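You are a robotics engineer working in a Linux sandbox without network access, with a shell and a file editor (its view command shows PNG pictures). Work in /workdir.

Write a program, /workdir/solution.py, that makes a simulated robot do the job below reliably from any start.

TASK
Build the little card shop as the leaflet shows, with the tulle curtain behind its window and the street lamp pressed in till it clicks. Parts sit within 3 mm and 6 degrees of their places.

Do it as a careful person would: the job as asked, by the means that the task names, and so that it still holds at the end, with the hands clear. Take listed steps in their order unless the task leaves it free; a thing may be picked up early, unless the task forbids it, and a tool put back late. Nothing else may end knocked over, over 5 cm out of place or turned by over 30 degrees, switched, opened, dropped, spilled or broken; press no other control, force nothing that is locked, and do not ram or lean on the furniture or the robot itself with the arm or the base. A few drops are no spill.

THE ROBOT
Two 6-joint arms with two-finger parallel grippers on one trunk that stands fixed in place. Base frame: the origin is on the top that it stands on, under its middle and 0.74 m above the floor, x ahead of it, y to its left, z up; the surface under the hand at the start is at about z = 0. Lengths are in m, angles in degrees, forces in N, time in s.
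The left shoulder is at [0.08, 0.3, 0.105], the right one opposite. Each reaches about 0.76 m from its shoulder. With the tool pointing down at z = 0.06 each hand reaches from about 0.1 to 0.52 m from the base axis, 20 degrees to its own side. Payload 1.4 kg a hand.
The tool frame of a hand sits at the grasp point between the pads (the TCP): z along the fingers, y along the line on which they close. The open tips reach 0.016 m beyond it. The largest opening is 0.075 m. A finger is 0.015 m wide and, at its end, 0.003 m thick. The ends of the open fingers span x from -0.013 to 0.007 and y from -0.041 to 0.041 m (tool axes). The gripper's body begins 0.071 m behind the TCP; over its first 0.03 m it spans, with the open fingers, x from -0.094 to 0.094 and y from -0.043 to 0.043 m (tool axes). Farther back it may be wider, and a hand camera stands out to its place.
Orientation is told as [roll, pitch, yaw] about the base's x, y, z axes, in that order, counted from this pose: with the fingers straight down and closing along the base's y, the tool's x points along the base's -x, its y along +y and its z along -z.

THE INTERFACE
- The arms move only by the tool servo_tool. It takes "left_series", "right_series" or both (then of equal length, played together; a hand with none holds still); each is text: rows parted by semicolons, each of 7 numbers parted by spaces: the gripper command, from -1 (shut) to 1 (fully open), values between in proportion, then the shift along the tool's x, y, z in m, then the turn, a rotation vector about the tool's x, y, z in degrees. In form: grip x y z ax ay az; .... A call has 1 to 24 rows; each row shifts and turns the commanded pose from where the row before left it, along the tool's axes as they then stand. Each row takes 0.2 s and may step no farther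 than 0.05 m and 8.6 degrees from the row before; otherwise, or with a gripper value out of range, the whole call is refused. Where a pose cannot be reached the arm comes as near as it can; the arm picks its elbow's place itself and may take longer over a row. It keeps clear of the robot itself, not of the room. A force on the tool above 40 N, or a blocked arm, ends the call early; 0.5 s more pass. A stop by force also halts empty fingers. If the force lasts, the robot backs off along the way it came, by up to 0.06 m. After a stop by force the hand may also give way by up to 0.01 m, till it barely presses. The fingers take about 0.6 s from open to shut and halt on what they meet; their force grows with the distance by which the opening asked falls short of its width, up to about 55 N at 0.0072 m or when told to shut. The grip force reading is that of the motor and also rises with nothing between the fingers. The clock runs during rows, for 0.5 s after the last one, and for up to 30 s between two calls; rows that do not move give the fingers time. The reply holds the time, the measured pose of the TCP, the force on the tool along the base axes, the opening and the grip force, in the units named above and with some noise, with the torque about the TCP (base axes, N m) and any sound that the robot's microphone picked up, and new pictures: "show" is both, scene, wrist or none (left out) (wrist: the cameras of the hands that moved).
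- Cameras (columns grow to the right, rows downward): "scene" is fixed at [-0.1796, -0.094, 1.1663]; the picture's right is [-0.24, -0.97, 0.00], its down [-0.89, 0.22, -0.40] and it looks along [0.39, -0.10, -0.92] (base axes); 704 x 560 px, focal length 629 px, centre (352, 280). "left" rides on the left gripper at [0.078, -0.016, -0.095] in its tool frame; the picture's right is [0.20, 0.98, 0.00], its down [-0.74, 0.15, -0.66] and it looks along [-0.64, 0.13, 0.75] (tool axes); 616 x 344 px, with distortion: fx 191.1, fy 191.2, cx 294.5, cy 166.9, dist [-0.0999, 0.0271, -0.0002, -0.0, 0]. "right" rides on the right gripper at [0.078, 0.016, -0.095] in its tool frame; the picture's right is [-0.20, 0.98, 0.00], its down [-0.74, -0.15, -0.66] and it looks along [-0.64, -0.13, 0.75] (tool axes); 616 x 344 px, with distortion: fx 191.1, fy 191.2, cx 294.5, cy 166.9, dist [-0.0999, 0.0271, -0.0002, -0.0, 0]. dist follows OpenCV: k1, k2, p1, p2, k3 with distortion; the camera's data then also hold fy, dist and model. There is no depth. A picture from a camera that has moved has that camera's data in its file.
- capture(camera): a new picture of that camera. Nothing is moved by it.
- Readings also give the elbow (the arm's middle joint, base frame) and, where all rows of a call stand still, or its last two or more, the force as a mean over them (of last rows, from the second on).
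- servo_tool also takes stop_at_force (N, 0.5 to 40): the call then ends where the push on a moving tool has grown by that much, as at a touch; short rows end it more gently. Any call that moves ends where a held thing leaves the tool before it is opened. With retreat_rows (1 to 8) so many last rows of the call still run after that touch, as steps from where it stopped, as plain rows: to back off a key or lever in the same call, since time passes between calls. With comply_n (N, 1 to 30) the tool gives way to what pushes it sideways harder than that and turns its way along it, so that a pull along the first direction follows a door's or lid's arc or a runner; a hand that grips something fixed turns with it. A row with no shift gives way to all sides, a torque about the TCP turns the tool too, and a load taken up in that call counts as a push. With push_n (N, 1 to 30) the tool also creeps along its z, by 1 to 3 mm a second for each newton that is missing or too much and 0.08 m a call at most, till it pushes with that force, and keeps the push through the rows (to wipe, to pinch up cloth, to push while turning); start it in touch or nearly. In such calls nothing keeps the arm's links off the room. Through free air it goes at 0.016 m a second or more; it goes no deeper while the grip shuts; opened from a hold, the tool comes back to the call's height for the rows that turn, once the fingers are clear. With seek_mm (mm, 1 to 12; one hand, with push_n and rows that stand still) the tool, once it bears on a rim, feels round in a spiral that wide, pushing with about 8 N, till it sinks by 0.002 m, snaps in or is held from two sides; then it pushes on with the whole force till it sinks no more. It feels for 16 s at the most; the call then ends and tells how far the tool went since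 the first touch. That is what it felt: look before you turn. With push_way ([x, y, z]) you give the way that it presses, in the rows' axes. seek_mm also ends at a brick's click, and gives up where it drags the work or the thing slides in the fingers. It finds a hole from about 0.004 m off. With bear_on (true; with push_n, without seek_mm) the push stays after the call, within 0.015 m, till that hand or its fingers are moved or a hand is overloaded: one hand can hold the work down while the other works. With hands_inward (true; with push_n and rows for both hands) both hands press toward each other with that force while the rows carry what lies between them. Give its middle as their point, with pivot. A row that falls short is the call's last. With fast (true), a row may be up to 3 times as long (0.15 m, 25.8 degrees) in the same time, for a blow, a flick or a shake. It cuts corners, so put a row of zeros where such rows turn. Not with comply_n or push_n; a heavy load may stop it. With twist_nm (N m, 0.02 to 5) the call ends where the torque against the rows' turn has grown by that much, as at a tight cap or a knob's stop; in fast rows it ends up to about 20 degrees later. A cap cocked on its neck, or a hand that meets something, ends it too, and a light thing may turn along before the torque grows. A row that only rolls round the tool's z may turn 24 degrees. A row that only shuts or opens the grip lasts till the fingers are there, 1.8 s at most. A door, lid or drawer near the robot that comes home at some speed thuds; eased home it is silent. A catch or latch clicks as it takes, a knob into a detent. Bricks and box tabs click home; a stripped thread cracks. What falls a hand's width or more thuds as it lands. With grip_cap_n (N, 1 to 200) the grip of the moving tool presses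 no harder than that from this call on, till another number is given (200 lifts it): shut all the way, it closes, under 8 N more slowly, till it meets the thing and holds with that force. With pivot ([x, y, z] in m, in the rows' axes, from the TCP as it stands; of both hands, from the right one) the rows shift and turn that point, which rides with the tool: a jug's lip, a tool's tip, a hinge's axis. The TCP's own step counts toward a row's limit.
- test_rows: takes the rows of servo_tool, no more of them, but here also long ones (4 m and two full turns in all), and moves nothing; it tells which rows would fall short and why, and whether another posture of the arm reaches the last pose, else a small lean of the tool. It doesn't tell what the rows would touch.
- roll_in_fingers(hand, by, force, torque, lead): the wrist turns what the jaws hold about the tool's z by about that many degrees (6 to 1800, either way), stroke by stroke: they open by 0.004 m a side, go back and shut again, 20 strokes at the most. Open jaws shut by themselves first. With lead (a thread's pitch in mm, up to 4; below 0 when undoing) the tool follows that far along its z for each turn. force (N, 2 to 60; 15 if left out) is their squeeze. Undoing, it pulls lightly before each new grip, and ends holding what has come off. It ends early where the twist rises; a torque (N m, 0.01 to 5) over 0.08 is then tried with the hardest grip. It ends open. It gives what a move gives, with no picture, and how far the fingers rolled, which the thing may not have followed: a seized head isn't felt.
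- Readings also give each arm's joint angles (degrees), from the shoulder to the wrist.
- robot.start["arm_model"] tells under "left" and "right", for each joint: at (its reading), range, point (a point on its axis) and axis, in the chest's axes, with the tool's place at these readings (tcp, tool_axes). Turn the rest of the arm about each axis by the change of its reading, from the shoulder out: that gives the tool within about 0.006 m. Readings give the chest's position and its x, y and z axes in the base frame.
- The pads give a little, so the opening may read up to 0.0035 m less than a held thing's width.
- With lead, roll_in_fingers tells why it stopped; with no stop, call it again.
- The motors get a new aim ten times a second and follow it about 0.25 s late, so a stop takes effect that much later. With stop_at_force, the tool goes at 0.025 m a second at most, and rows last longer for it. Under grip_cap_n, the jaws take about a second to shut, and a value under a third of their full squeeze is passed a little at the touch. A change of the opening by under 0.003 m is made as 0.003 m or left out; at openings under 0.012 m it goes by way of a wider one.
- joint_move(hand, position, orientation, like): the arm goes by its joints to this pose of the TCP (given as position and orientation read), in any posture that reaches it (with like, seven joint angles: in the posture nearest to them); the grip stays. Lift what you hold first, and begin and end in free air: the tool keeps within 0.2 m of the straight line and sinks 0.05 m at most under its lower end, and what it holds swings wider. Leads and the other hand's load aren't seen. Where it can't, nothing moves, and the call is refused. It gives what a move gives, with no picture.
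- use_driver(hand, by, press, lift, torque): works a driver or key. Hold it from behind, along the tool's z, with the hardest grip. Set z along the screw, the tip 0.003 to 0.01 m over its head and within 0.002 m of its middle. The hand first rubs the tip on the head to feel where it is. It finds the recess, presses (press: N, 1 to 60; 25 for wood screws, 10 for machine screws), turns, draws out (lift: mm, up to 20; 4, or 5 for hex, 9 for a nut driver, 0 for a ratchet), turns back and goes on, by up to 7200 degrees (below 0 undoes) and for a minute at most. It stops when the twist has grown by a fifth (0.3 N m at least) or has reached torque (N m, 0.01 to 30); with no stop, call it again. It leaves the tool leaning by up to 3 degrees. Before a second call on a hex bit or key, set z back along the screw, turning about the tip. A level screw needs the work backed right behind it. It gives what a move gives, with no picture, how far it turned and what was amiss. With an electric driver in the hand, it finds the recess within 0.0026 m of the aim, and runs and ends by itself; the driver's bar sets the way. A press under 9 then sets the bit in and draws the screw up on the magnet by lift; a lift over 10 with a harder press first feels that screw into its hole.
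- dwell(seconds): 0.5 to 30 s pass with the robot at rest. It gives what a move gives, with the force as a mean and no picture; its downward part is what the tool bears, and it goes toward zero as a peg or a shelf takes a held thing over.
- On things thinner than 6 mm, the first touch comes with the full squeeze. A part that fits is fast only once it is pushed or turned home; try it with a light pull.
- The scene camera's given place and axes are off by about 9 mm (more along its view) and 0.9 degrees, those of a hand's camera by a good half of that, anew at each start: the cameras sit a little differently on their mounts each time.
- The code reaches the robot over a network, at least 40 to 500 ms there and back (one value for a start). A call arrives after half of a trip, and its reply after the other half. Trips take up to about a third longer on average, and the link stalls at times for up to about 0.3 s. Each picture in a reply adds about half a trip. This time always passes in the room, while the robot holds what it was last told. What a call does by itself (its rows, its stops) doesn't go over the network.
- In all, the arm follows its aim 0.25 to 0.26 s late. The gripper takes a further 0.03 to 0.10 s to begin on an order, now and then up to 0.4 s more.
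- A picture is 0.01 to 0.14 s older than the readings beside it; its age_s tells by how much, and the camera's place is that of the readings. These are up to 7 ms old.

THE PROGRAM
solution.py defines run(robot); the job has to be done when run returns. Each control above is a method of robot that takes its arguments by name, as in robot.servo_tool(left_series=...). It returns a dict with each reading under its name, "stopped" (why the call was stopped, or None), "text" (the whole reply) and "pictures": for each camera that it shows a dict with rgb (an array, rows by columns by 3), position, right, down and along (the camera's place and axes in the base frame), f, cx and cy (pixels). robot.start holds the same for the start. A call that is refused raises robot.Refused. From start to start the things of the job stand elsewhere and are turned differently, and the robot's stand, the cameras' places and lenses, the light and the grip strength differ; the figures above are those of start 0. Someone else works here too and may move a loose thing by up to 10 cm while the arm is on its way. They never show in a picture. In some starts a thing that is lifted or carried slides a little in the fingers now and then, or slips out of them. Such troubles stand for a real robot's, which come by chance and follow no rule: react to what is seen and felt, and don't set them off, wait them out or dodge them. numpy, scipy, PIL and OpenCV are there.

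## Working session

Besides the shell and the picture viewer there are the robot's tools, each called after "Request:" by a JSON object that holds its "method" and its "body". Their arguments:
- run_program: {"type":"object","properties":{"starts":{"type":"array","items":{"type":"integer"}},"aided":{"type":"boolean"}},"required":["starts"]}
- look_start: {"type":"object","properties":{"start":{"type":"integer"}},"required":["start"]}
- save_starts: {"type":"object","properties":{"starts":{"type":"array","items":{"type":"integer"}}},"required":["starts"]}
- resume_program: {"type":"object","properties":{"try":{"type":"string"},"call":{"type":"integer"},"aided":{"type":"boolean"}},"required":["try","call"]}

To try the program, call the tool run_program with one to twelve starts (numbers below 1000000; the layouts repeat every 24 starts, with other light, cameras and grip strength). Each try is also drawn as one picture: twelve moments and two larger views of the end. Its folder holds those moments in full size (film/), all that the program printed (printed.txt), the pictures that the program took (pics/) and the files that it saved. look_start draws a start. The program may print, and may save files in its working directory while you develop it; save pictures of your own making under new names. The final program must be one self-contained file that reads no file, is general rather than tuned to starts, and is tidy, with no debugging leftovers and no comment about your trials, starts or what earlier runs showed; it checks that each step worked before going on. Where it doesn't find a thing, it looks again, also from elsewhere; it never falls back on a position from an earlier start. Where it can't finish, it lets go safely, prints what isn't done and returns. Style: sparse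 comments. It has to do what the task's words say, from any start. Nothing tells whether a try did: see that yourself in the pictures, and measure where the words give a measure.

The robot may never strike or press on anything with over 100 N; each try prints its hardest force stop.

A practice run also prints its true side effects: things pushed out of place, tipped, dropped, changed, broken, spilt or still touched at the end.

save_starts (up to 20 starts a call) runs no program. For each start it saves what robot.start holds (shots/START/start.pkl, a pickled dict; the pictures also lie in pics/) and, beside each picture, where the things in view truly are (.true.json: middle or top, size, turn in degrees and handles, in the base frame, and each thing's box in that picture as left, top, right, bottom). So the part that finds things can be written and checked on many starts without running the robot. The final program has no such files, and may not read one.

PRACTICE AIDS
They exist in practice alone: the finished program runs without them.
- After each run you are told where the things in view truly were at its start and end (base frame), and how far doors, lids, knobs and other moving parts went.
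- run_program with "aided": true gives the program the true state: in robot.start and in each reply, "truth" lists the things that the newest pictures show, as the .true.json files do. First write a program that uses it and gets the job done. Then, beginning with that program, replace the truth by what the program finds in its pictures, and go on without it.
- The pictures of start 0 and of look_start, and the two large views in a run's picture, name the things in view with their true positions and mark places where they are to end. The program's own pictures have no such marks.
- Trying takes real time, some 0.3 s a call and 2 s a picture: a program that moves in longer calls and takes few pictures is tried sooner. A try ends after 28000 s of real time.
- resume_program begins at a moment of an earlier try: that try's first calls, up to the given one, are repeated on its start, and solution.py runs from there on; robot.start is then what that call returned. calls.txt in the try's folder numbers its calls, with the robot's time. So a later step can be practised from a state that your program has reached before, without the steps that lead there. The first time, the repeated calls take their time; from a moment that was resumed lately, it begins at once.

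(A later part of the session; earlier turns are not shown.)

```bash
cd /workdir && cat src/c_parts.py src/d_view.py src/e_search.py
```

```text
# ---------------------------------------------------------------- the kit

FLOOR, POST_TOP, RAIL_TOP, RACK_FLOOR, RIDGE = 16., 101., 18., 6., 46.
UP = (0, 0, 1)
POSTS = list(itertools.product((-72, 72), (-22, 62)))
SOCKETS = [oblong(-53.5, -14.5, 23.5, 44.5, FLOOR), oblong(-7.5, 59.5, -10, -6, FLOOR),
           oblong(-58.5, -17.5, -41, -37, FLOOR), circle(11.5, FLOOR, 26, 14),
           circle(10.5, FLOOR, 6, -58), circle(10.5, FLOOR, 46, -58), circle(9.5, FLOOR, -80, -60)]


def rectangle(x0, x1, z0, z1):
    return [(x0, z0), (x1, z0), (x1, z1), (x0, z1)]


def arch(radius, centre, x=0.):
    a = np.linspace(0, np.pi, 13)
    return [(x - radius, 0), (x + radius, 0), *zip(x + radius * np.cos(a), centre + radius * np.sin(a))]


def card(width, height, *openings):
    return Shape([panel(rectangle(-width / 2, width / 2, 0, height))],
                 [(upright(m, side * 1.5), (0, side, 0)) for m in openings for side in (1, -1)], step=2)


PLINTH = Shape([box(-100, 100, -80, 80, 0, FLOOR)]
               + [box(x - 7, x + 7, y - 7, y + 7, FLOOR, POST_TOP) for x, y in POSTS],
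               [(outline, UP) for outline in SOCKETS], step=3)
RACK = Shape([box(-88, 88, -130, 130, 0, RACK_FLOOR)]
             + [box(-80, 80, y - 8, y + 8, RACK_FLOOR, RAIL_TOP) for y in span(112, 56)], step=4)
REAR_WALL, SIDE_WALL, SIGN = card(137, 84), card(77, 84), card(56, 36)
FRONT_WALL = card(137, 84, arch(16, 45, -38), rectangle(-4, 56, 14, 68))
CURTAIN = card(66, 78, rectangle(-28, 28, 14, 69))
GATE = Shape([panel(arch(20, 48))])
COUNTER = Shape([box(-19, 19, -10, 10, 0, 34)])
CHIMNEY = Shape([box(-9, 9, -9, 9, 0, 34)])
DRESS_FORM = Shape([lathe((11, 0), (11, 7), (2.5, 10), (2.5, 19.5), (13, 19.5), (11.3, 30), (7.2, 42),
                          (9.7, 54), (9.5, 60.6), (2.5, 64), (2.5, 70))])
LAMP = Shape([lathe((9, 0), (9, 12), (3.8, 16.7), (3.8, 55.3), (6.6, 55.3), (7.4, 68.3), (8.7, 68.3), (.3, 76))])
POT = Shape([lathe((10, 0), (10, 14), (11.7, 18), (11.7, 23), (9.7, 28))])
ROOF = Shape([np.array([oblong(-85, 85, -55, 55, 0), oblong(-85, 85, -55, 55, 6),
                        oblong(-56, 56, -18, 18, 30)]), box(-52, 52, -15, 15, 30, RIDGE)],
             [(oblong(-44.5, 12.5, -2, 2, RIDGE), UP), (oblong(25.5, 44.5, -9.5, 9.5, RIDGE), UP)], step=2)

# What the hand keeps out of: the leaflets, the scene camera's pole and the arm's own foot.
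ROOM = Shape([np.array([oblong(480, 700, -1000, 500, 0), oblong(640, 700, -1000, 500, 280)]),
              box(-60, 55, -55, 55, 0, 500)], step=20)
ARM_FOOT = Shape([lathe((50, 0), (50, 150)) + BASE, box(-40, 40, -102, 102, 0, 8) + BASE], step=8)
CAMERA = Shape([box(-10, 100, -5, 38, -140, -85)], step=8)


@functools.cache
def hand_shape(gap):
    """The fingers at an opening and the gripper's body, in the tool's frame."""
    sections = [(-70, -92, 23), (-60, -84, 23), (-48, -68, 23), (-25, -41, 12.5), (-11, -26, 7.5), (15, -7, 3)]
    fingers = [np.array([oblong(back, 6, *sorted([side * gap / 2, side * (gap / 2 + thick)]), z)
                         for z, back, thick in sections]) for side in (1, -1)]
    return Shape(fingers + [box(-96, 6, -44, 44, -101, -69), box(-80, -10, -35, 35, -200, -101)], step=3)


# Shade, redness and blueness (logarithms, against the bare table), then the spread of each.
RED, BRICK = (-1.2, 1, .25, .5, .3, .2), (-1.05, .42, -.25, .3, .15, .25)
SLATE, BLACK = (-.85, .1, .1, .2, .07, .07), (-1.45, .08, .03, .45, .12, .15)
IRON, GLOW = (-1.6, -.03, 0, .5, .1, .15), (-.15, .02, -.35, .3, .08, .15)
CLAY, ROSE = (-1.05, .5, -.45, .3, .15, .35), (-1.05, .4, .26, .6, .22, .13)
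GREY, PALE = (-.5, -.01, .19, .35, .05, .05), (0, -.05, .16, .2, .05, .05)
PINK, GREEN = (-.47, .2, .11, .2, .12, .07), (-.43, -.1, -.03, .2, .12, .07)
WOOD, HOLE = (-.35, .15, -.2, .25, .07, .13), (-1.7, .1, .2, .6, .17, .1)


def dots(colour, xs, ys, zs):
    return [(point, colour) for point in grid(xs, ys, zs)]


PAINT = {
    PLINTH: dots(PALE, [-40, -15, 26, 75], [-68], [FLOOR]),
    RACK: dots(WOOD, [-80, 80], [-84, -28, 28, 84], [RACK_FLOOR]),
    REAR_WALL: dots(PINK, [-55, -20, 20, 55], [0], [54]),
    SIDE_WALL: dots(GREEN, [-20, 20], [0], [54]),
    COUNTER: dots(RED, [-15, 0, 15], [0], [10, 32]),
    CHIMNEY: dots(BRICK, [0], [0], [6, 16]) + dots(SLATE, [0], [0], [33]),
    DRESS_FORM: dots(BLACK, [0], [0], [4, 25, 42, 56]),
    LAMP: dots(IRON, [0], [0], [6, 25, 42]) + dots(GLOW, [0], [0], [61]),
    POT: dots(CLAY, [0], [0], [4, 14]) + dots(ROSE, [0], [0], [28]),
    ROOF: (dots(GREY, [-45, -30, 0, 18], [-9, 9], [RIDGE]) + dots(HOLE, [35], [0], [RIDGE])
           + dots(PALE, [-70, 0, 70], [-40, 40], [15])),
}


class Thing:
    """Something that rests on the table, on another thing or in the hand; turns: its symmetry."""

    def __init__(self, name, shape, turns=1):
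        self.name, self.shape, self.turns, self.round = name, shape, turns, turns > 4
        self.base = self.local = None

    @property
    def pose(self):
        return self.local if self.base is None else self.base.pose @ self.local

    def put(self, pose, base=None):
        self.base, self.local = base, pose if base is None else inv(base.pose) @ pose


class Site:
    """A place for a part: where it enters its host, and how far it goes in."""

    def __init__(self, host, mouth, depth, yaw=0):
        self.host, self.mouth, self.depth, self.yaw = host, mouth, depth, yaw
        self.local = shift(*mouth) @ shift(z=-depth) @ turn('z', yaw)

    @property
    def pose(self):
        return self.local if self.host is None else self.host.pose @ self.local

    def turned(self, angle):
        return Site(self.host, self.mouth, self.depth, self.yaw + angle)


class Part(Thing):
    """A piece of the kit; holds: the (x, z) at which it may be gripped, best first."""

    def __init__(self, name, shape, turns, home, holds, slot=None):
        super().__init__(name, shape, turns)
        self.home, self.holds, self.slot = home, np.array(holds), slot


def kit(plinth, rack):
    """The parts in the leaflet's order."""
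    def floor(x, y):
        return Site(plinth, (x, y, FLOOR), 8)

    def grooves(x, y, yaw=0):
        return Site(plinth, (x, y, POST_TOP), POST_TOP - FLOOR, yaw)

    def slot(x, y):
        return Site(rack, (x, y, RAIL_TOP), RAIL_TOP - RACK_FLOOR)
    roof = Part('roof', ROOF, 1, Site(plinth, (0, 20, POST_TOP), 6), grid([0, 15, -15], [47]))
    side = grid([0, 10, -10], [70, 77])
    front = [(-17, 76), (0, 80), (-17, 67), (-17, 58), (-32, 76), (20, 80)]
    return [
        Part('counter', COUNTER, 2, floor(-34, 34), grid([0, 7], [31, 36])),
        Part('dress form', DRESS_FORM, 24, floor(26, 14), [(0, 54)]),
        Part('curtain', CURTAIN, 2, floor(26, -8), grid([18, -18], [77]), slot(40, -112)),
        Part('rear wall', REAR_WALL, 2, grooves(0, 62), grid([0, 20, -20], [66, 76, 56]), slot(0, 112)),
        Part('left wall', SIDE_WALL, 2, grooves(-72, 20, 90), side, slot(-40, 0)),
        Part('right wall', SIDE_WALL, 2, grooves(72, 20, 90), side, slot(40, -56)),
        Part('gate', GATE, 2, floor(-38, -39), [(0, 60)], slot(-50, -112)),
        Part('front wall', FRONT_WALL, 1, grooves(0, -22), front, slot(0, 56)),
        Part('left pot', POT, 24, floor(6, -58), [(0, 27)]),
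        Part('right pot', POT, 24, floor(46, -58), [(0, 27)]),
        Part('lamp', LAMP, 24, floor(-80, -60), [(0, 63)]),
        roof,
        Part('chimney', CHIMNEY, 4, Site(roof, (35, 0, RIDGE), 8), grid([0], [28, 33])),
        Part('sign', SIGN, 2, Site(roof, (-16, 0, RIDGE), 8), grid([0, 10, -10], [31, 34]), slot(-45, -56)),
    ]


# ---------------------------------------------------------------- pictures

def sample(image, uv):
    flat = uv.reshape(-1, 2).astype(np.float32)
    rows = np.pad(flat, ((0, 1024 - len(flat) % 1024), (0, 0))).reshape(-1, 1024, 2)
    out = cv2.remap(image, rows, None, cv2.INTER_LINEAR, borderMode=cv2.BORDER_REPLICATE)
    return out.reshape((-1,) + image.shape[2:])[:len(flat)].reshape(uv.shape[:-1] + image.shape[2:])


class View:
    """One picture of the hand camera."""

    def __init__(self, picture, gap, model):
        self.rgb = picture['rgb'].astype(np.float32)
        self.grey = self.rgb.mean(2)
        self.light = (self.rgb / 255) ** 2.2
        self.focal = np.array([picture['f'], picture.get('fy', picture['f'])])
        self.centre = np.array([picture['cx'], picture['cy']])
        self.dist = np.asarray(picture.get('dist', np.zeros(5)))
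        told = shift(*np.asarray(picture['position']) * 1000)
        told[:3, :3] = np.transpose([picture['right'], picture['down'], picture['along']])
        self.q = MOTORS.joints(frame(vector(told)) @ inv(MOUNT))
        self.gap, self.board, self.tints, self.fields = gap, None, None, {}
        self.place(model)

    def place(self, model):
        self.hand = model.pose(self.q)
        self.camera = self.hand @ model.mount
        self.fingers = hand_shape(round(self.gap)), self.hand

    def warp(self, xy):
        k1, k2, p1, p2, k3 = self.dist
        x, y = xy[..., 0], xy[..., 1]
        r = np.minimum(x * x + y * y, 6)
        gain = 1 + r * (k1 + r * (k2 + r * k3))
        return np.stack([x * gain + 2 * p1 * x * y + p2 * (r + 2 * x * x),
                         y * gain + 2 * p2 * x * y + p1 * (r + 2 * y * y)], -1)

    def pixel(self, X):
        """Pixels of points in the camera's frame."""
        xy = np.clip(X[..., :2] / np.maximum(X[..., 2:], 1e-3), -9, 9)
        return np.where(X[..., 2:] > 5, self.warp(xy) * self.focal + self.centre, -99)

    def ray(self, uv):
        xy = seen = (uv - self.centre) / self.focal
        for _ in range(15):
            xy = xy + .8 * (seen - self.warp(xy))
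        return np.concatenate([xy, np.ones_like(xy[..., :1])], -1)

    def inside(self, uv, border=3):
        return ((uv > border) & (uv < np.array(self.grey.shape[::-1]) - 1 - border)).all(-1)

    def on_plane(self, uv, z):
        d = self.ray(uv) @ self.camera[:3, :3].T
        return self.camera[:3, 3] + d * (z - self.camera[2, 3]) / np.minimum(d[..., 2:], -1e-3)

    def hidden(self, X, screens, grow=1.):
        """Which of the world points X lie behind one of the (shape, pose) screens."""
        out = np.zeros(len(X), bool)
        for shape, T in screens:
            local = apply(inv(T), np.vstack([self.camera[:3, 3], X]))
            out |= shape.hides(local[0], local[1:], grow)
        return out

    def outline(self, shape, T, screens=()):
        """Points on the edges of a shape that can be seen from here, and their directions."""
        eye = (inv(T) @ self.camera)[:3, 3]
        front = ((eye - shape.points) * shape.normals).sum(-1) > 0
        k = np.flatnonzero((front[0] != front[1]) | (front[0] & shape.sharp))
        k = k[self.inside(self.pixel(apply(inv(self.camera) @ T, shape.points[k])))]
        k = k[~shape.hides(eye, shape.points[k], -.1)]
        k = k[~self.hidden(apply(T, shape.points[k]), screens)]
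        return shape.points[k], shape.along[k]

    def project_edges(self, T, points, along):
        """Pixel, normal and length in the picture of each piece of edge."""
        T = inv(self.camera) @ T
        uv = self.pixel(apply(T, points))
        way = self.pixel(apply(T, points + along)) - uv
        return uv, unit(way[..., ::-1] * [1, -1]), np.linalg.norm(way, axis=-1)

    def edge_field(self, blur):
        """Each pixel's edge as a vector at twice its angle, of length 1 on a clear edge's crest."""
        if blur not in self.fields:
            gy, gx = np.gradient(cv2.GaussianBlur(self.light ** .4, (0, 0), blur), axis=(0, 1))
            crest = cv2.dilate((gx * gx + gy * gy).sum(2), np.ones((2 * round(2 * blur) + 1,) * 2))
            field = np.dstack([(gx * gx - gy * gy).sum(2), 2 * (gx * gy).sum(2)])
            self.fields[blur] = field / (crest + (.025 / blur) ** 2)[..., None]
        return self.fields[blur]

    def find_edges(self, uv, normal, reach):
        """Offset along each normal of the likeliest edge, and its contrast from 0 to 1."""
        steps = np.arange(-reach - 1.5, reach + 1.6, .5)
        line = uv[:, None] + normal[:, None] * steps[:, None]
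        side = normal[:, None, ::-1] * [.7, -.7]
        light = sum(sample(self.light, line + k * side) for k in (-1, 0, 1)) / 3
        light = (light[:, :-2] + 2 * light[:, 1:-1] + light[:, 2:]) / 4
        scale = (light.mean(1, keepdims=True) + .01) ** .6
        slope = np.linalg.norm((light[:, 2:] - light[:, :-2]) / scale, axis=2)
        a, b, c, at = slope[:, :-2], slope[:, 1:-1], slope[:, 2:], steps[3:-3]
        contrast = np.where((b >= a) & (b > c), b * b / (b * b + .12 ** 2), 0)
        best = (contrast * np.exp(-(at / reach) ** 2)).argmax(1)
        a, b, c, contrast = (x[np.arange(len(uv)), best] for x in (a, b, c, contrast))
        return at[best] + .25 * np.clip((c - a) / (2 * b - a - c + 1e-9), -1, 1), contrast


def score_poses(shape, T, poses, sights, blur=.7):
    """How well a shape's outline, as it shows at T, lies on edges at each of the poses near T."""
    score, total = np.zeros(len(poses)), 5.
    for view, carrier, screens in sights:
        points, along = view.outline(shape, carrier @ T, screens)
        k = slice(None, None, len(points) // 150 + 1)
        uv, normal, length = view.project_edges(carrier @ poses, points[k], along[k] * k.step)
        (a, b), (x, y) = np.moveaxis(sample(view.edge_field(blur), uv), -1, 0), np.moveaxis(normal, -1, 0)
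        length = np.median(length, 0)
        score += (a * (x * x - y * y) + 2 * b * x * y).clip(-.2) @ length
        total += length.sum()
    return score / total


def align(shape, T, sights, prior, spread, reaches=(4, 2.5, 1.5), about=np.eye(4)):
    """Fits a shape's pose to edges in pictures.

    Each sight is (view, carrier, screens), with the shape at carrier @ T. The fit is drawn
    toward the pose prior by the spread of the six coordinates of the shape's frame about.
    Gives the pose and the share of the outline that lies on an edge.
    """
    nudges, support = frame(.05 * np.eye(6)), 0.
    for reach in reaches:
        rows = []
        for view, carrier, screens in sights:
            points, along = view.outline(shape, carrier @ T, screens)
            if len(points):
                uv, normal, length = view.project_edges(carrier @ T, points, along)
                moved = view.pixel(apply(inv(view.camera) @ carrier @ T @ nudges, points))
                rows.append(np.c_[((moved - uv) * normal).sum(-1).T / .05,
                                  np.transpose(view.find_edges(uv, normal, reach)), length])
        if not rows:
            return T, 0.
        rows = np.vstack(rows)
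        J, (offset, contrast, length) = rows[:, :6], rows[:, 6:].T
        off = vector(inv(prior @ about) @ T @ about)
        P = (vector(inv(prior @ about) @ T @ nudges @ about) - off).T / .05 / np.reshape(spread, (6, 1))
        step = np.zeros(6)
        for scale in np.array([1, .6, .4, .3, .3]) * reach:
            weight = contrast * length / (1 + ((offset - J @ step) / scale) ** 2) ** 2
            step = np.linalg.solve(J.T * weight @ J + P.T @ P, J.T * weight @ offset - P.T @ (off / spread))
        T = T @ frame(step)
        support = (contrast * (np.abs(offset - J @ step) < .7)) @ length / (length.sum() + 5)
    return T, support


def fit(shape, T, sights, ranges, spread, blur=.7, about=np.eye(4)):
    """Tries all offsets from T that the six ranges make in the frame about, and aligns the best."""
    poses = T @ about @ frame(grid(*ranges)) @ inv(about)
    best = poses[score_poses(shape, T, poses, sights, blur).argmax()]
    return align(shape, best, sights, T, spread, (2 + 1.5 * blur, 2, 1.5), about)


# ---------------------------------------------------------------- searching the table

CELL = 3
TABLE = grid(range(-180, 480, CELL), range(-900, 90, CELL), [0]).reshape(220, 330, 3)


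def tints(view):
    """Each pixel's shade, redness and blueness against the bare table; NaN on the hand itself."""
    hand = np.zeros(view.grey.shape, np.uint8)
    for rings in view.fingers[0].lofts:
        for piece in zip(rings, rings[1:]):
            X = apply(inv(view.camera) @ view.hand, np.linspace(*piece, 6).reshape(-1, 3))
            if X[:, 2].min() > 5:
                cv2.fillConvexPoly(hand, cv2.convexHull(view.pixel(X).astype(np.int32)), 1)
    hand = cv2.dilate(hand, np.ones((9, 9))) > 0
    colour = np.where(hand[..., None], np.nan, np.log(view.rgb + 10))
    uv = view.pixel(apply(inv(view.camera), TABLE[60:210:4, 80:280:4].reshape(-1, 3)))
    mat = sample(colour, uv[view.inside(uv)])
    mat = mat[mat[:, 0] - mat[:, 2] > .12]
    if len(mat) < 20:
        return colour * np.nan
    mat = np.median(mat[mat[:, 1] >= np.median(mat[:, 1]) - .3], 0)
    return (colour - mat) @ np.float32([[0, 1, 0], [1, -1, -1], [0, 0, 1]])


def likeness(views, X, colour):
    """How well, from 0 to 1, the pictures agree that the points X have a colour."""
    votes, total = 0., .5
    for view in views:
        if view.tints is None:
            view.tints = tints(view)
        local = apply(inv(view.camera), X.reshape(-1, 3))
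        uv = view.pixel(local)
        k = view.inside(uv)
        vote = np.full(len(uv), np.nan)
        vote[k] = np.exp(-(((sample(view.tints, uv[k]) - colour[:3]) / colour[3:]) ** 2).sum(1) / 4)
        weight = np.isfinite(vote) / (1 + (np.linalg.norm(local, axis=1) / 400) ** 4)
        votes, total = votes + np.nan_to_num(vote) * weight, total + weight
    return (votes / total).reshape(X.shape[:-1]).astype(np.float32)


def colour_peaks(paint, views, yaws, allowed, count):
    """The likeliest poses on the table for a thing with coloured points, and their scores."""
    maps = {}
    scores = np.zeros((len(yaws),) + TABLE.shape[:2], np.float32)
    for point, colour in paint:
        key = round(point[2]), colour
        if key not in maps:
            maps[key] = np.log(likeness(views, TABLE + [0, 0, point[2]], colour) + .08)
        for score, (x, y, _) in zip(scores, apply(turn('z', yaws), [point])[:, 0] / CELL):
            score += cv2.warpAffine(maps[key], np.float32([[1, 0, -y], [0, 1, -x]]), score.shape[::-1],
                                    borderValue=-2.5)
    best, peaks = np.exp(scores.max(0) / len(paint)) * allowed, []
    for _ in range(count):
        i, j = np.unravel_index(best.argmax(), best.shape)
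        peaks.append((best[i, j], shift(*TABLE[i, j]) @ turn('z', yaws[scores[:, i, j].argmax()])))
        best[np.linalg.norm(TABLE - TABLE[i, j], axis=2) < 25] = 0
    return peaks
```

```bash
cd /workdir && for s in 0 2 4 6 9; do echo "=== start $s"; cat runs/022_start$s/printed.txt | tail -5; grep -v "^   \(plinth\|lower\|take\)" runs/022_start$s/dev.txt | tail -32 | cut -c1-220; done
```

```text
=== start 0
   search rack 0.54 0.59
   search roof 0.74 0.79
   search counter 0.63 0.69
   search dress form 0.65 0.62
   search left pot 0.75 0.67
   search right pot 0.67 0.64
   search lamp 0.43 0.71
   search chimney 0.72 0.69
   locate rack 22 0.51 [ 299.36 -185.82    0.44  -83.93]
   locate counter 24 0.65 [  93.22 -514.83    0.09   69.53]
   locate dress form 26 0.74 [ 203.86 -750.13    0.29   -0.  ]
   locate left pot 28 0.69 [ 414.75 -525.16    0.01   -0.  ]
=== start 2
   search rack 0.61 0.46
   search roof 0.80 0.62
   search counter 0.52 0.75
   search dress form 0.66 0.54
   search left pot 0.71 0.61
   search right pot 0.78 0.47
   search lamp 0.67 0.56
   search chimney 0.71 0.67
   locate rack 22 0.39 [ 313.47 -132.58    0.88  -90.68]
   locate counter 24 0.71 [ 388.36 -464.65    0.64  116.7 ]
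   locate dress form 26 0.59 [ 118.15 -274.1     0.39   -0.  ]
   locate left pot 28 0.60 [  58.87 -579.65    0.26   -0.  ]
   locate right pot 30 0.53 [ 426.94 -374.31    0.04    0.  ]
   locate lamp 32 0.73 [ 262.21 -650.8    -0.24   -0.  ]
   locate roof 34 0.61 [ 367.13 -656.49    1.25 -105.79]
   locate chimney 36 0.72 [ 218.48 -556.71   -0.18   15.58]
== counter cost 0.3 tilt -5 [ 0.  0. 36.] pic 37 call 86
   locate counter 37 0.69 [ 389.12 -463.26    0.65  117.58]
   locate counter 38 0.69 [ 389.41 -463.33    0.59  117.3 ]
   load 40 0.49 0.53 [-0.75  1.5   0.  ]
 gap 18.8 force 54 call 97
   load 41 0.33 0.42 [-0.75  2.25 -1.  ]
   load 42 0.41 0.41 [0. 0. 0.]
   load 43 0.42 0.42 [0. 0. 1.]
   press 6 [-1.83  0.7  -2.5   0.09  0.22 -0.2 ] F [1.1, -0.5, 7.0]
 true (array([-34.41,  34.06,   8.  , 180.  ]), 0) want [ -34.   34.    8. -180.] curtain 2 gate 0
dress form: no grasp will do
dress form: no grasp will do
dress form: no grasp will do
dress form: no grasp will do
TROUBLE the dress form could not be set in
=== start 4
   locate rack 22 0.45 [ 290.26 -129.02    0.24  -94.84]
   locate counter 24 0.66 [ 254.43 -564.79    0.24   43.53]
   locate dress form 26 0.53 [  90.19 -414.95    0.61   -0.  ]
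   locate left pot 28 0.59 [  52.2  -574.7     0.35   -0.  ]
   locate right pot 30 0.55 [ 140.92 -434.36    0.18    0.  ]
   locate lamp 32 0.63 [ 188.85 -575.52    0.59    0.  ]
   locate roof 34 0.67 [ 370.2  -564.28   -0.84   82.37]
   locate chimney 36 0.72 [ 190.45 -534.84   -0.13   32.07]
== counter cost 2.1 tilt -30 [ 7.  0. 36.] pic 37 call 88
   locate counter 37 0.69 [ 255.13 -563.69    0.18   43.1 ]
   locate counter 38 0.70 [ 255.1  -563.92   -0.12   42.9 ]
   load 40 0.55 0.59 [-1.5   2.25  1.  ]
 gap 19.0 force 54 call 99
   load 41 0.44 0.46 [-0.75  1.5   0.  ]
   load 42 0.40 0.41 [ 0.  0. -1.]
   load 43 0.39 0.40 [ 0.  0. -1.]
   press 6 [ 1.16 -0.74 -0.51 -0.19 -0.58  0.17] F [-1.5, 0.1, 8.2]
 true (array([ -34.19,   35.15,    8.  , -180.  ]), 0) want [-34.  34.   8.   0.] curtain 2 gate 0
== dress form cost 0.0 tilt -0 [ 0.  0. 54.] pic 46 call 126
   locate dress form 46 0.66 [  89.41 -414.72    0.6    -0.  ]
   locate dress form 47 0.60 [  90.15 -414.81    0.57   -0.  ]
   !! call 131 None ["right hand out of reach, approached as far as the arm can: row 4 (row 4: the arm would meet the robot's body; short by 0.007 m and 0.0 degrees)"]
dress form: the hand did not get where it was sent
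dress form: the hand did not get where it was sent
   !! call 134 None ['right hand out of reach, approached as far as the arm can: row 1 (row 1: joint 4 at its end (1 is at the shoulder); short by 0.02 m and 0.0 degrees)']
== dress form cost 0.0 tilt -0 [ 0.  0. 54.] pic 48 call 134
   locate dress form 48 0.66 [  89.87 -415.02    0.55   -0.  ]
   locate dress form 49 0.63 [  90.45 -414.77    0.51   -0.  ]
   !! call 139 None ["right hand out of reach, approached as far as the arm can: row 4 (row 4: the arm would meet the robot's body; short by 0.007 m and 0.0 degrees)"]
dress form: the hand did not get where it was sent
dress form: the hand did not get where it was sent
TROUBLE the dress form could not be set in
=== start 6
   search lamp 0.58 0.65
   search chimney 0.79 0.75
   locate rack 22 0.48 [306.32 -83.02   0.32 -86.9 ]
   locate counter 24 0.62 [ 156.37 -277.56    0.17  147.62]
   locate dress form 26 0.55 [ 419.54 -294.48    0.41   -0.  ]
   locate left pot 28 0.62 [ 344.88 -523.16    0.07    0.  ]
   locate right pot 30 0.59 [ 287.43 -514.68    0.19    0.  ]
   locate lamp 32 0.64 [ 244.99 -646.17    0.2     0.  ]
   locate roof 34 0.70 [ 381.71 -679.76   -0.14   82.75]
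   locate chimney 36 0.68 [ 136.62 -521.87   -0.2    20.85]
== counter cost 0.3 tilt -0 [ 0.  0. 36.] pic 37 call 90
   locate counter 37 0.76 [ 157.16 -277.76    0.19  147.83]
   !! call 94 None ["right hand out of reach, approached as far as the arm can: row 6 (row 6: the arm would meet the robot's body; short by 0.01 m and 0.0 degrees)"]
   locate counter 38 0.73 [ 157.61 -277.64    0.19  147.52]
   !! call 96 None ["right hand out of reach, approached as far as the arm can: row 2 (row 2: the arm would meet the robot's body; short by 0.006 m and 0.0 degrees)"]
counter: the hand did not get where it was sent
   !! call 98 None ['right hand out of reach, approached as far as the arm can: row 2 (row 2: joint 4 at its end (1 is at the shoulder); short by 0.008 m and 0.0 degrees)']
== counter cost 0.3 tilt -0 [ 0.  0. 36.] pic 39 call 98
   locate counter 39 0.73 [ 157.66 -277.84    0.2   146.99]
   !! call 101 None ["right hand out of reach, approached as far as the arm can: row 5 (row 5: the arm would meet the robot's body; short by 0.006 m and 0.0 degrees)"]
counter: the hand did not get where it was sent
   !! call 103 None ['right hand out of reach, approached as far as the arm can: row 3 (row 3: joint 4 at its end (1 is at the shoulder); short by 0.017 m and 0.0 degrees)']
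== counter cost 0.3 tilt -0 [ 0.  0. 36.] pic 40 call 103
   locate counter 40 0.84 [ 157.7  -277.89    0.2   147.07]
   !! call 106 None ["right hand out of reach, approached as far as the arm can: row 5 (row 5: the arm would meet the robot's body; short by 0.005 m and 0.0 degrees)"]
counter: the hand did not get where it was sent
   !! call 108 None ['right hand out of reach, approached as far as the arm can: row 3 (row 3: joint 4 at its end (1 is at the shoulder); short by 0.016 m and 0.0 degrees)']
== counter cost 0.3 tilt -0 [ 0.  0. 36.] pic 41 call 108
   locate counter 41 0.87 [ 157.78 -277.85    0.22  147.16]
   !! call 111 None ["right hand out of reach, approached as far as the arm can: row 5 (row 5: the arm would meet the robot's body; short by 0.007 m and 0.0 degrees)"]
counter: the hand did not get where it was sent
TROUBLE the counter could not be set in
=== start 9
   locate dress form 26 0.61 [ 426.12 -352.54    0.34    0.  ]
   locate left pot 28 0.66 [ 185.66 -673.5    -0.02   -0.  ]
   locate right pot 30 0.64 [ 381.83 -503.97    0.03   -0.  ]
   locate lamp 32 0.72 [ 229.5  -721.32    0.09   -0.  ]
   locate roof 34 0.78 [ 371.21 -656.56    0.53   96.63]
   locate chimney 36 0.74 [  98.5  -619.84   -0.11   15.26]
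== counter cost 2.6 tilt -30 [ 7.  0. 36.] pic 37 call 91
   locate counter 37 0.82 [ 245.76 -611.68    0.12   19.65]
   locate counter 38 0.77 [ 245.76 -611.61    0.07   19.65]
   load 40 0.57 0.58 [-1.5   2.25  1.  ]
 gap 19.1 force 50 call 102
   load 41 0.56 0.58 [-0.75  1.5   0.  ]
   !! call 106 stopped in row 8 (right hand): the held thing left the tool; the commanded pose is now the measured one ['stopped in row 8 (right hand): the held thing left the tool; the commanded pose is now the measured
counter: stopped in row 8 (right hand): the held thing left the tool; the commanded pose is now the measured one
   search counter 0.11 0.27
   search counter 0.13 0.22
   search counter 0.29 0.73
   locate counter 61 0.26 [ 435.21 -199.09   -0.     96.91]
   search counter 0.17 0.37
counter: the counter is nowhere to be seen
   search counter 0.13 0.21
   search counter 0.16 0.30
   search counter 0.16 0.21
   search counter 0.20 0.82
   locate counter 101 0.20 [ 447.88 -151.19    0.     97.58]
counter: the counter is nowhere to be seen
   search counter 0.19 0.26
   search counter 0.17 0.29
   search counter 0.17 0.24
   search counter 0.20 0.32
counter: the counter is nowhere to be seen
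TROUBLE the counter could not be set in
```

```bash
cd /workdir && ls -la --time-style=full-iso runs/022_start0 | head -20; for s in 0 1 2 3 4 5 6 7 8 9 10 11; do stat -c '%n %y' runs/022_start$s/film.png runs/022_start$s/dev.txt; done; cat runs/022_start0/printed.txt; tail -3 runs/022_start0/calls.txt; du -sh runs; df -h /workdir | tail -1
```

```text
total 1588
drwxr-xr-x  4 agent agent    4096 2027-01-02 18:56:03.544175737 +0000 .
drwxr-xr-x 53 agent agent    4096 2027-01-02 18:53:54.924170312 +0000 ..
-rw-r--r--  1 agent agent    1281 1970-01-01 00:00:00.000000000 +0000 calls.txt
-rw-r--r--  1 agent agent     462 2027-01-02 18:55:57.640175488 +0000 dev.txt
drwxr-xr-x  2 agent agent    4096 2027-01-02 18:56:03.528175736 +0000 film
-rw-r--r--  1 agent agent 1520900 1970-01-01 00:00:00.000000000 +0000 film.png
drwxr-xr-x  2 agent agent    4096 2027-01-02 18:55:57.540914122 +0000 pics
-rw-r--r--  1 agent agent       0 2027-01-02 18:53:33.216169396 +0000 printed.txt
-rw-r--r--  1 agent agent   77441 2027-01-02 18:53:32.906413622 +0000 solution.py
runs/022_start0/film.png 1970-01-01 00:00:00.000000000 +0000
runs/022_start0/dev.txt 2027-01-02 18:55:57.640175488 +0000
runs/022_start1/film.png 1970-01-01 00:00:00.000000000 +0000
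runs/022_start1/dev.txt 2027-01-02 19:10:54.356213310 +0000
runs/022_start2/film.png 1970-01-01 00:00:00.000000000 +0000
runs/022_start2/dev.txt 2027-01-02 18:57:04.992178328 +0000
runs/022_start3/film.png 1970-01-01 00:00:00.000000000 +0000
runs/022_start3/dev.txt 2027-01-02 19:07:57.084205832 +0000
runs/022_start4/film.png 1970-01-01 00:00:00.000000000 +0000
runs/022_start4/dev.txt 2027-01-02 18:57:18.501283060 +0000
runs/022_start5/film.png 1970-01-01 00:00:00.000000000 +0000
runs/022_start5/dev.txt 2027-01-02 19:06:49.624202987 +0000
runs/022_start6/film.png 1970-01-01 00:00:00.000000000 +0000
runs/022_start6/dev.txt 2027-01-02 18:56:38.300865246 +0000
runs/022_start7/film.png 1970-01-01 00:00:00.000000000 +0000
runs/022_start7/dev.txt 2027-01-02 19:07:29.940204688 +0000
runs/022_start8/film.png 1970-01-01 00:00:00.000000000 +0000
runs/022_start8/dev.txt 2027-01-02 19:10:01.764734828 +0000
runs/022_start9/film.png 1970-01-01 00:00:00.000000000 +0000
runs/022_start9/dev.txt 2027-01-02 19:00:04.920185917 +0000
runs/022_start10/film.png 1970-01-01 00:00:00.000000000 +0000
runs/022_start10/dev.txt 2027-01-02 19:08:41.632207711 +0000
runs/022_start11/film.png 1970-01-01 00:00:00.000000000 +0000
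runs/022_start11/dev.txt 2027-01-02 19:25:30.356250258 +0000
63 143.5 s servo_tool
64 147.9 s servo_tool
65 148.1 s capture
3.3G	runs
/dev/vda        252G  4.8G   77G   6% /
```

```bash
cd /workdir && for s in 1 3 5 7 8 10 11; do echo "=== start $s"; grep -v "^   \(plinth\|lower\|take\|locate\|search\|load\|press\|steady\)" runs/022_start$s/dev.txt | grep -v "^ gap" | cut -c1-170 | sed 's/array//; s/   */ /g'; done | head -330
```

```text
=== start 1
== counter cost 0.3 tilt -5 [ 0. 0. 36.] pic 37 call 90
 true (([-34.41, 34.06, 8. , 180. ]), 0) want [ -34. 34. 8. -180.] curtain 2 gate 0
== dress form cost 0.1 tilt -5 [ 0. 0. 54.] pic 46 call 126
 true (([26.57, 13.34, 8. , 37. ]), 0) want [ 26. 14. 8. -165.] curtain 2 gate 0
== curtain cost 0.6 tilt -0 [18. 0. 77.] pic 55 call 165
 true (([ 25.42, -1.92, 8. , 180. ]), 11) want [ 26. -8. 8. -180.] curtain 11 gate 0
== rear wall cost 0.2 tilt -10 [ 0. 0. 66.] pic 64 call 201
 true (([ 0.51, 61.52, 16. , 180. ]), 0) want [ 0. 62. 16. -180.] curtain 11 gate 0
== left wall cost 2.2 tilt -10 [ 0. 0. 70.] pic 74 call 271
 true (([-72.02, 20.37, 16. , 90. ]), 0) want [-72. 20. 16. 90.] curtain 11 gate 0
== right wall cost 3.2 tilt -10 [ 0. 0. 70.] pic 83 call 304
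 true (([73.1 , 20.06, 16. , 90. ]), 0) want [72. 20. 16. 90.] curtain 11 gate 0
== gate cost 0.1 tilt -5 [ 0. 0. 60.] pic 92 call 341
 true (([-38.41, -39.98, 8. , 180. ]), 1) want [ -38. -39. 8. -180.] curtain 11 gate 1
== front wall cost 2.6 tilt -5 [-32. 0. 76.] pic 101 call 388
 true (([ -0.3, -22.2, 16. , 0. ]), 0) want [ 0. -22. 16. 0.] curtain 11 gate 0
== left pot cost 1.3 tilt -0 [ 0. 0. 27.] pic 110 call 426
 true (([ 6.08, -57.69, 8. , 78. ]), 0) want [ 6. -58. 8. -75.] curtain 11 gate 0
== right pot cost 1.3 tilt -0 [ 0. 0. 27.] pic 123 call 574
 true (([ 46.39, -57.78, 8. , 155. ]), 0) want [ 46. -58. 8. -45.] curtain 11 gate 0
== lamp cost 0.2 tilt 10 [ 0. 0. 63.] pic 132 call 637
 !! call 665 None ['heard: snap']
 true (([ -79.27, -60.11, 8. , -107. ]), 0) want [ -80. -60. 8. -165.] curtain 11 gate 0
== roof cost 0.1 tilt -5 [ 0. 0. 47.] pic 142 call 676
 true (([ 1.41, 21.33, 95. , 0. ]), 0) want [ 0. 20. 95. 0.] curtain 11 gate 0
== chimney cost 1.9 tilt -25 [ 0. 0. 33.] pic 151 call 707
 true (([ 34.65, 21.38, 131. , -90. ]), 0) want [ 35.09 21.09 133.93 0.04] curtain 11 gate 0
== sign cost 1.1 tilt -5 [ 0. 0. 34.] pic 160 call 744
 true (([-14.71, 21.37, 131. , 180. ]), 0) want [ -17.44 20.64 133.63 -179.9 ] curtain 11 gate 0
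=== start 3
== counter cost 2.3 tilt -30 [ 7. 0. 36.] pic 37 call 89
 true (([ -33.44, 33.75, 8. , -180. ]), 0) want [-34. 34. 8. 0.] curtain 2 gate 0
== dress form cost 0.0 tilt -0 [ 0. 0. 54.] pic 46 call 122
 true (([27.09, 13.92, 8. , 28. ]), 0) want [26. 14. 8. 15.] curtain 2 gate 0
== curtain cost 0.9 tilt 5 [18. 0. 77.] pic 55 call 158
 true (([ 27.21, -2.11, 8. , -180. ]), 11) want [ 26. -8. 8. 180.] curtain 11 gate 0
== rear wall cost 0.3 tilt -10 [ 0. 0. 66.] pic 64 call 197
 true (([ 0.66, 62.2 , 16. , 0. ]), 0) want [ 0. 62. 16. 0.] curtain 11 gate 0
== left wall cost 0.5 tilt -10 [ 0. 0. 70.] pic 73 call 230
 true (([-72.57, 19.99, 16. , -90. ]), 0) want [-72. 20. 16. -90.] curtain 11 gate 0
== right wall cost 0.4 tilt -10 [ 0. 0. 70.] pic 82 call 269
 true (([71.85, 19.06, 16. , 90. ]), 0) want [72. 20. 16. 90.] curtain 11 gate 0
== gate cost 2.3 tilt -30 [ 0. 0. 60.] pic 91 call 300
 true (([-38.32, -39.77, 8. , 0. ]), 1) want [-38. -39. 8. 0.] curtain 11 gate 1
== front wall cost 1.2 tilt -15 [-17. 0. 76.] pic 100 call 340
 true (([ -0.46, -22.09, 16. , 0. ]), 0) want [ 0. -22. 16. 0.] curtain 11 gate 0
== left pot cost 1.6 tilt 5 [ 0. 0. 27.] pic 109 call 380
 true (([ 6.04, -57.72, 8. , 166. ]), 0) want [ 6. -58. 8. 180.] curtain 11 gate 0
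== right pot cost 1.4 tilt -0 [ 0. 0. 27.] pic 118 call 416
 true (([ 46.15, -57.92, 8. , 111. ]), 0) want [ 46. -58. 8. 180.] curtain 11 gate 0
== lamp cost 0.5 tilt 10 [ 0. 0. 63.] pic 127 call 448
 true (([-65.83, -90.81, -4. , 155. ]), 75) want [-80. -60. 8. 60.] curtain 11 gate 11
roof: the plinth is not where it was
== roof cost 4.0 tilt -50 [ 0. 0. 47.] pic 145 call 607
 true (([-1.4 , 19.95, 95. , 0. ]), 0) want [ 0. 20. 95. 0.] curtain 11 gate 11
== chimney cost 0.7 tilt -10 [ 0. 0. 33.] pic 154 call 646
 true (([ 33.73, 19.4 , 131. , -180. ]), 0) want [ 33.91 21.87 133. -179.9 ] curtain 11 gate 11
== sign cost 1.3 tilt -10 [ 0. 0. 34.] pic 163 call 677
 true (([ -17.5 , 20.83, 131. , -180. ]), 0) want [-17.12 20.9 133.65 179.98] curtain 11 gate 11
=== start 5
== counter cost 0.3 tilt -5 [ 0. 0. 36.] pic 37 call 88
 true (([ -34.16, 34.11, 8. , -180. ]), 0) want [ -34. 34. 8. -180.] curtain 2 gate 0
== dress form cost 0.0 tilt -0 [ 0. 0. 54.] pic 46 call 126
 true (([ 26.3 , 13.76, 8. , -40. ]), 0) want [ 26. 14. 8. -120.] curtain 2 gate 0
== curtain cost 0.6 tilt -0 [18. 0. 77.] pic 55 call 159
 true (([ 25.99, -1.27, 8. , -180. ]), 11) want [ 26. -8. 8. -180.] curtain 11 gate 0
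== rear wall cost 1.1 tilt -10 [ 0. 0. 66.] pic 64 call 200
 true (([ -0.57, 62.29, 16. , -180. ]), 0) want [ 0. 62. 16. -180.] curtain 11 gate 0
== left wall cost 0.4 tilt -10 [ 0. 0. 70.] pic 73 call 235
 true (([-71.5 , 20.31, 16. , -90. ]), 0) want [-72. 20. 16. -90.] curtain 11 gate 0
== right wall cost 0.4 tilt -10 [ 0. 0. 70.] pic 82 call 273
 true (([ 72.09, 20.8 , 16. , -90. ]), 0) want [ 72. 20. 16. -90.] curtain 11 gate 0
== gate cost 0.1 tilt -5 [ 0. 0. 60.] pic 91 call 307
 true (([ -38.7 , -40.78, 8. , -180. ]), 3) want [ -38. -39. 8. -180.] curtain 11 gate 3
== front wall cost 3.7 tilt -5 [-17. 0. 58.] pic 100 call 350
 true (([ 0.16, -21.09, 16. , 0. ]), 0) want [ -0. -22. 16. 0.] curtain 11 gate 3
== left pot cost 1.6 tilt 5 [ 0. 0. 27.] pic 109 call 387
 true (([ 4.99, -57.65, 8. , 25. ]), 0) want [ 6. -58. 8. 30.] curtain 11 gate 3
== right pot cost 1.7 tilt 5 [ 0. 0. 27.] pic 118 call 419
 true (([ 45.1 , -58.15, 8. , -88. ]), 0) want [ 46. -58. 8. 105.] curtain 11 gate 3
== lamp cost 0.1 tilt -0 [ 0. 0. 63.] pic 127 call 457
 true (([-70.72, -51.03, 14. , 136. ]), 78) want [-80. -60. 8. 15.] curtain 11 gate 13
== roof cost 0.3 tilt -0 [ 0. 0. 47.] pic 138 call 546
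 true (([ 1.66, 18.93, 95. , -1. ]), 0) want [ 0. 20. 95. 0.] curtain 11 gate 13
== chimney cost 0.9 tilt -5 [ 0. 0. 33.] pic 147 call 581
 true (([ 36.78, 18.87, 131. , 90. ]), 0) want [ 34.42 19.4 133.65 90.11] curtain 11 gate 13
== sign cost 2.7 tilt -0 [ 0. 0. 34.] pic 157 call 647
 true (([-14.37, 19.33, 131. , 0. ]), 0) want [-15.19 18.78 132.97 0.01] curtain 11 gate 13
=== start 7
== counter cost 0.3 tilt -5 [ 0. 0. 36.] pic 37 call 89
 true (([-33.59, 33.42, 8. , 0. ]), 0) want [ -34. 34. 8. -180.] curtain 2 gate 0
== dress form cost 0.0 tilt -0 [ 0. 0. 54.] pic 46 call 124
 true (([ 26.77, 13.47, 8. , -131. ]), 0) want [ 26. 14. 8. 105.] curtain 2 gate 0
== curtain cost 0.7 tilt -0 [18. 0. 77.] pic 55 call 155
 true (([ 26.12, -6.55, 8. , 180. ]), 2) want [ 26. -8. 8. -180.] curtain 2 gate 0
== rear wall cost 1.0 tilt -15 [ 0. 0. 66.] pic 64 call 192
 true (([ 0.92, 62.03, 16. , 180. ]), 0) want [ -0. 62. 16. -180.] curtain 2 gate 0
== left wall cost 0.5 tilt -10 [ 0. 0. 70.] pic 73 call 229
 true (([-71.36, 19.76, 16. , -90. ]), 0) want [-72. 20. 16. -90.] curtain 2 gate 0
== right wall cost 0.5 tilt -15 [ 0. 0. 70.] pic 82 call 263
 true (([ 72.66, 20.27, 16. , -90. ]), 0) want [ 72. 20. 16. -90.] curtain 2 gate 0
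== gate cost 0.1 tilt -5 [ 0. 0. 60.] pic 91 call 298
 true (([-38.3 , -40.67, 8. , 180. ]), 3) want [ -38. -39. 8. -180.] curtain 2 gate 3
== front wall cost 4.4 tilt -15 [-17. 0. 76.] pic 100 call 340
 true (([ 0.38, -22. , 16. , 0. ]), 0) want [ 0. -22. 16. 0.] curtain 2 gate 3
== left pot cost 1.3 tilt -0 [ 0. 0. 27.] pic 109 call 379
 true (([ 6.01, -57.9 , 8. , -38. ]), 0) want [ 6. -58. 8. 75.] curtain 2 gate 3
== right pot cost 1.6 tilt 5 [ 0. 0. 27.] pic 118 call 410
 true (([ 46.02, -58.21, 8. , -175. ]), 0) want [ 46. -58. 8. -120.] curtain 2 gate 3
== lamp cost 0.3 tilt 5 [ 0. 0. 63.] pic 127 call 446
 !! call 474 None ['heard: snap']
 true (([-79.98, -59.4 , 8. , -83. ]), 0) want [-80. -60. 8. 165.] curtain 2 gate 11
== roof cost 0.8 tilt -20 [ 0. 0. 47.] pic 137 call 485
 true (([ 1.65, 20.03, 95. , -1. ]), 0) want [ 0. 20. 95. 0.] curtain 2 gate 11
== chimney cost 0.8 tilt -10 [ 0. 0. 33.] pic 146 call 517
 true (([ 37.66, 19.66, 131. , -91. ]), 0) want [ 34.8 19.48 133.27 179.88] curtain 2 gate 11
== sign cost 2.1 tilt 15 [ 0. 0. 34.] pic 155 call 552
 !! call 562 stopped in row 10 (right hand): the held thing left the tool; the commanded pose is now the measured one ['stopped in row 10 (right hand): the held thing l
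sign: stopped in row 10 (right hand): the held thing left the tool; the commanded pose is now the measured one
sign: the sign is nowhere to be seen
sign: the sign is nowhere to be seen
sign: the sign is nowhere to be seen
TROUBLE the sign could not be set in
=== start 8
== counter cost 0.3 tilt -5 [ 0. 0. 36.] pic 37 call 88
 true (([ -33.81, 34.66, 8. , -179. ]), 0) want [ -34. 34. 8. -180.] curtain 2 gate 0
== dress form cost 0.1 tilt -5 [ 0. 0. 54.] pic 46 call 121
 true (([ 25.6 , 14.76, 8. , -81. ]), 0) want [ 26. 14. 8. -30.] curtain 2 gate 0
== curtain cost 0.7 tilt -0 [18. 0. 77.] pic 55 call 155
 true (([ 27.27, -1.16, 8. , 180. ]), 11) want [ 26. -8. 8. -180.] curtain 11 gate 0
== rear wall cost 0.3 tilt -10 [ 0. 0. 66.] pic 64 call 197
 true (([ -0.51, 62.29, 16. , -179. ]), 0) want [ 0. 62. 16. -180.] curtain 11 gate 0
== left wall cost 1.0 tilt -15 [ 0. 0. 70.] pic 73 call 234
 true (([-71.55, 20.63, 16. , 90. ]), 0) want [-72. 20. 16. 90.] curtain 11 gate 0
== right wall cost 3.3 tilt -25 [ 0. 0. 70.] pic 82 call 269
 true (([72.24, 20.66, 16. , 90. ]), 0) want [72. 20. 16. 90.] curtain 11 gate 0
== gate cost 0.1 tilt -5 [ 0. 0. 60.] pic 91 call 305
 true (([-37.74, -33.13, 8. , 180. ]), 11) want [ -38. -39. 8. -180.] curtain 11 gate 11
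== front wall cost 2.4 tilt -10 [-32. 0. 76.] pic 100 call 342
 true (([ 0.31, -22.09, 16. , 0. ]), 0) want [ -0. -22. 16. 0.] curtain 11 gate 11
== left pot cost 1.3 tilt -0 [ 0. 0. 27.] pic 109 call 377
 true (([ 7.06, -57.58, 8. , 167. ]), 0) want [ 6. -58. 8. 90.] curtain 11 gate 11
== right pot cost 1.3 tilt -0 [ 0. 0. 27.] pic 118 call 431
 true (([ 46.26, -57.48, 8. , 80. ]), 0) want [ 46. -58. 8. 180.] curtain 11 gate 11
== lamp cost 0.0 tilt -0 [ 0. 0. 63.] pic 127 call 482
lamp: it would not go in
 true (([-158.66, -49.86, -4. , -8. ]), 91) want [ -80. -60. 8. -135.] curtain 11 gate 11
== roof cost 0.4 tilt -15 [ 0. 0. 47.] pic 150 call 724
 true (([-0.21, 21.09, 95. , 0. ]), 0) want [ 0. 20. 95. 0.] curtain 11 gate 11
== chimney cost 0.8 tilt -10 [ 0. 0. 33.] pic 159 call 760
 true (([ 36.01, 20.88, 131. , -179. ]), 0) want [ 34.93 20.43 133.22 89.88] curtain 11 gate 11
== sign cost 1.3 tilt -10 [ 0. 0. 34.] pic 168 call 792
 true (([-14.23, 20.63, 131. , 180. ]), 0) want [-15.26 19.25 133.27 179.72] curtain 11 gate 11
=== start 10
== counter cost 0.3 tilt -5 [ 0. 0. 36.] pic 37 call 89
 true (([-34.06, 34.41, 8. , 179. ]), 0) want [-34. 34. 8. 0.] curtain 2 gate 0
== dress form cost 0.0 tilt -0 [ 0. 0. 54.] pic 46 call 138
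 true (([ 26.01, 14.94, 8. , -156. ]), 0) want [ 26. 14. 8. -105.] curtain 2 gate 0
== curtain cost 0.6 tilt -5 [18. 0. 77.] pic 55 call 173
 true (([ 26.05, -1.18, 8. , 180. ]), 11) want [ 26. -8. 8. -180.] curtain 11 gate 0
== rear wall cost 1.2 tilt -0 [ 0. 0. 56.] pic 64 call 212
 true (([-0.38, 62.51, 16. , -1. ]), 0) want [ 0. 62. 16. 0.] curtain 11 gate 0
== left wall cost 0.4 tilt -10 [ 0. 0. 70.] pic 73 call 254
 true (([-72.11, 19.94, 16. , -91. ]), 0) want [-72. 20. 16. -90.] curtain 11 gate 0
== right wall cost 0.4 tilt -10 [ 0. 0. 70.] pic 82 call 293
 true (([ 72.02, 20.37, 16. , -90. ]), 0) want [ 72. 20. 16. -90.] curtain 11 gate 0
== gate cost 0.1 tilt -5 [ 0. 0. 60.] pic 91 call 330
 true (([-39.11, -39.53, 8. , 180. ]), 2) want [ -38. -39. 8. -180.] curtain 11 gate 2
== front wall cost 2.5 tilt -0 [-17. 0. 67.] pic 101 call 405
 true (([ 0.3, -22.2, 16. , -1. ]), 0) want [ 0. -22. 16. 0.] curtain 11 gate 11
== left pot cost 1.7 tilt 5 [ 0. 0. 27.] pic 110 call 474
 true (([ 4.96, -58.04, 8. , -149. ]), 0) want [ 6. -58. 8. 135.] curtain 11 gate 11
== right pot cost 2.0 tilt 10 [ 0. 0. 27.] pic 119 call 511
 true (([ 45.28, -57.95, 8. , -170. ]), 0) want [ 46. -58. 8. -90.] curtain 11 gate 11
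== lamp cost 0.1 tilt 5 [ 0. 0. 63.] pic 128 call 547
 true (([-84.76, -91.35, -4. , 130. ]), 75) want [-80. -60. 8. 30.] curtain 11 gate 11
== roof cost 0.2 tilt -5 [ 0. 0. 47.] pic 139 call 631
 true (([ 0.33, 19.1 , 95. , -1. ]), 0) want [ 0. 20. 95. 0.] curtain 11 gate 11
== chimney cost 0.7 tilt -10 [ 0. 0. 33.] pic 148 call 665
 true (([ 35.68, 19.8 , 131. , -91. ]), 0) want [ 35.02 19. 133.22 -0.15] curtain 11 gate 11
== sign cost 2.1 tilt 5 [ 0. 0. 34.] pic 157 call 703
 true (([-15.67, 20.06, 131. , -1. ]), 0) want [-15.85 19.93 133.07 0.06] curtain 11 gate 11
=== start 11
== counter cost 0.3 tilt -5 [ 0. 0. 36.] pic 37 call 88
 true (([-32.68, 34.36, 8. , 180. ]), 0) want [ -34. 34. 8. -180.] curtain 2 gate 0
== dress form cost 0.0 tilt -0 [ 0. 0. 54.] pic 46 call 121
 true (([ 27.05, 14.15, 8. , -113. ]), 0) want [ 26. 14. 8. 135.] curtain 2 gate 0
== curtain cost 0.7 tilt -0 [18. 0. 77.] pic 55 call 156
 true (([ 26.93, -1.88, 8. , 180. ]), 11) want [ 26. -8. 8. -180.] curtain 11 gate 0
== rear wall cost 0.6 tilt -10 [ 0. 0. 66.] pic 64 call 195
 true (([ 0.33, 62.13, 16. , 0. ]), 0) want [ 0. 62. 16. 0.] curtain 11 gate 0
== left wall cost 0.4 tilt -10 [ 0. 0. 70.] pic 75 call 306
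 true (([-70.78, 19.99, 16. , -90. ]), 0) want [-72. 20. 16. -90.] curtain 11 gate 0
== right wall cost 0.4 tilt -10 [ 0. 0. 70.] pic 84 call 342
 true (([ 72.5 , 18.99, 16. , -90. ]), 0) want [ 72. 20. 16. -90.] curtain 11 gate 0
== gate cost 0.2 tilt 5 [ 0. 0. 60.] pic 93 call 377
 true (([-37.91, -40.45, 8. , 180. ]), 3) want [ -38. -39. 8. -180.] curtain 11 gate 3
== front wall cost 1.9 tilt -15 [-32. 0. 76.] pic 102 call 421
 !! call 563 stopped in row 18 (right hand): the force on the tool changed by as much as was asked; the commanded pose now lies on the row's line, as far along as the t
front wall: stopped in row 18 (right hand): the force on the tool changed by as much as was asked; the commanded pose now lies on the row's line, as far along as the tool
 true (([-8., -1., 16., 38.]), 71) want [ -0. -22. 16. 0.] curtain 13 gate 11
== left pot cost 2.5 tilt 15 [ 0. 0. 27.] pic 118 call 590
left pot: the plinth is not where it was
left pot: the plinth is not where it was
 true (([ 7., -58., 8., -31.]), 0) want [ 6. -58. 8. -135.] curtain 12 gate 1
== right pot cost 3.0 tilt 10 [ 0. 0. 27.] pic 141 call 663
 true (([ 46., -58., 8., 97.]), 0) want [ 46. -58. 8. 135.] curtain 12 gate 7
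== lamp cost 0.0 tilt -0 [ 0. 0. 63.] pic 150 call 697
 true (([-71., -57., 13., -24.]), 48) want [ -80. -60. 8. -135.] curtain 12 gate 12
== roof cost 1.9 tilt 20 [ 0. 0. 47.] pic 162 call 804
roof: the hand did not get where it was sent
== roof cost 1.9 tilt 20 [ 0. 0. 47.] pic 163 call 808
roof: it would not go in
roof: it would not go in
roof: the hand did not get where it was sent
TROUBLE the roof could not be set in
```

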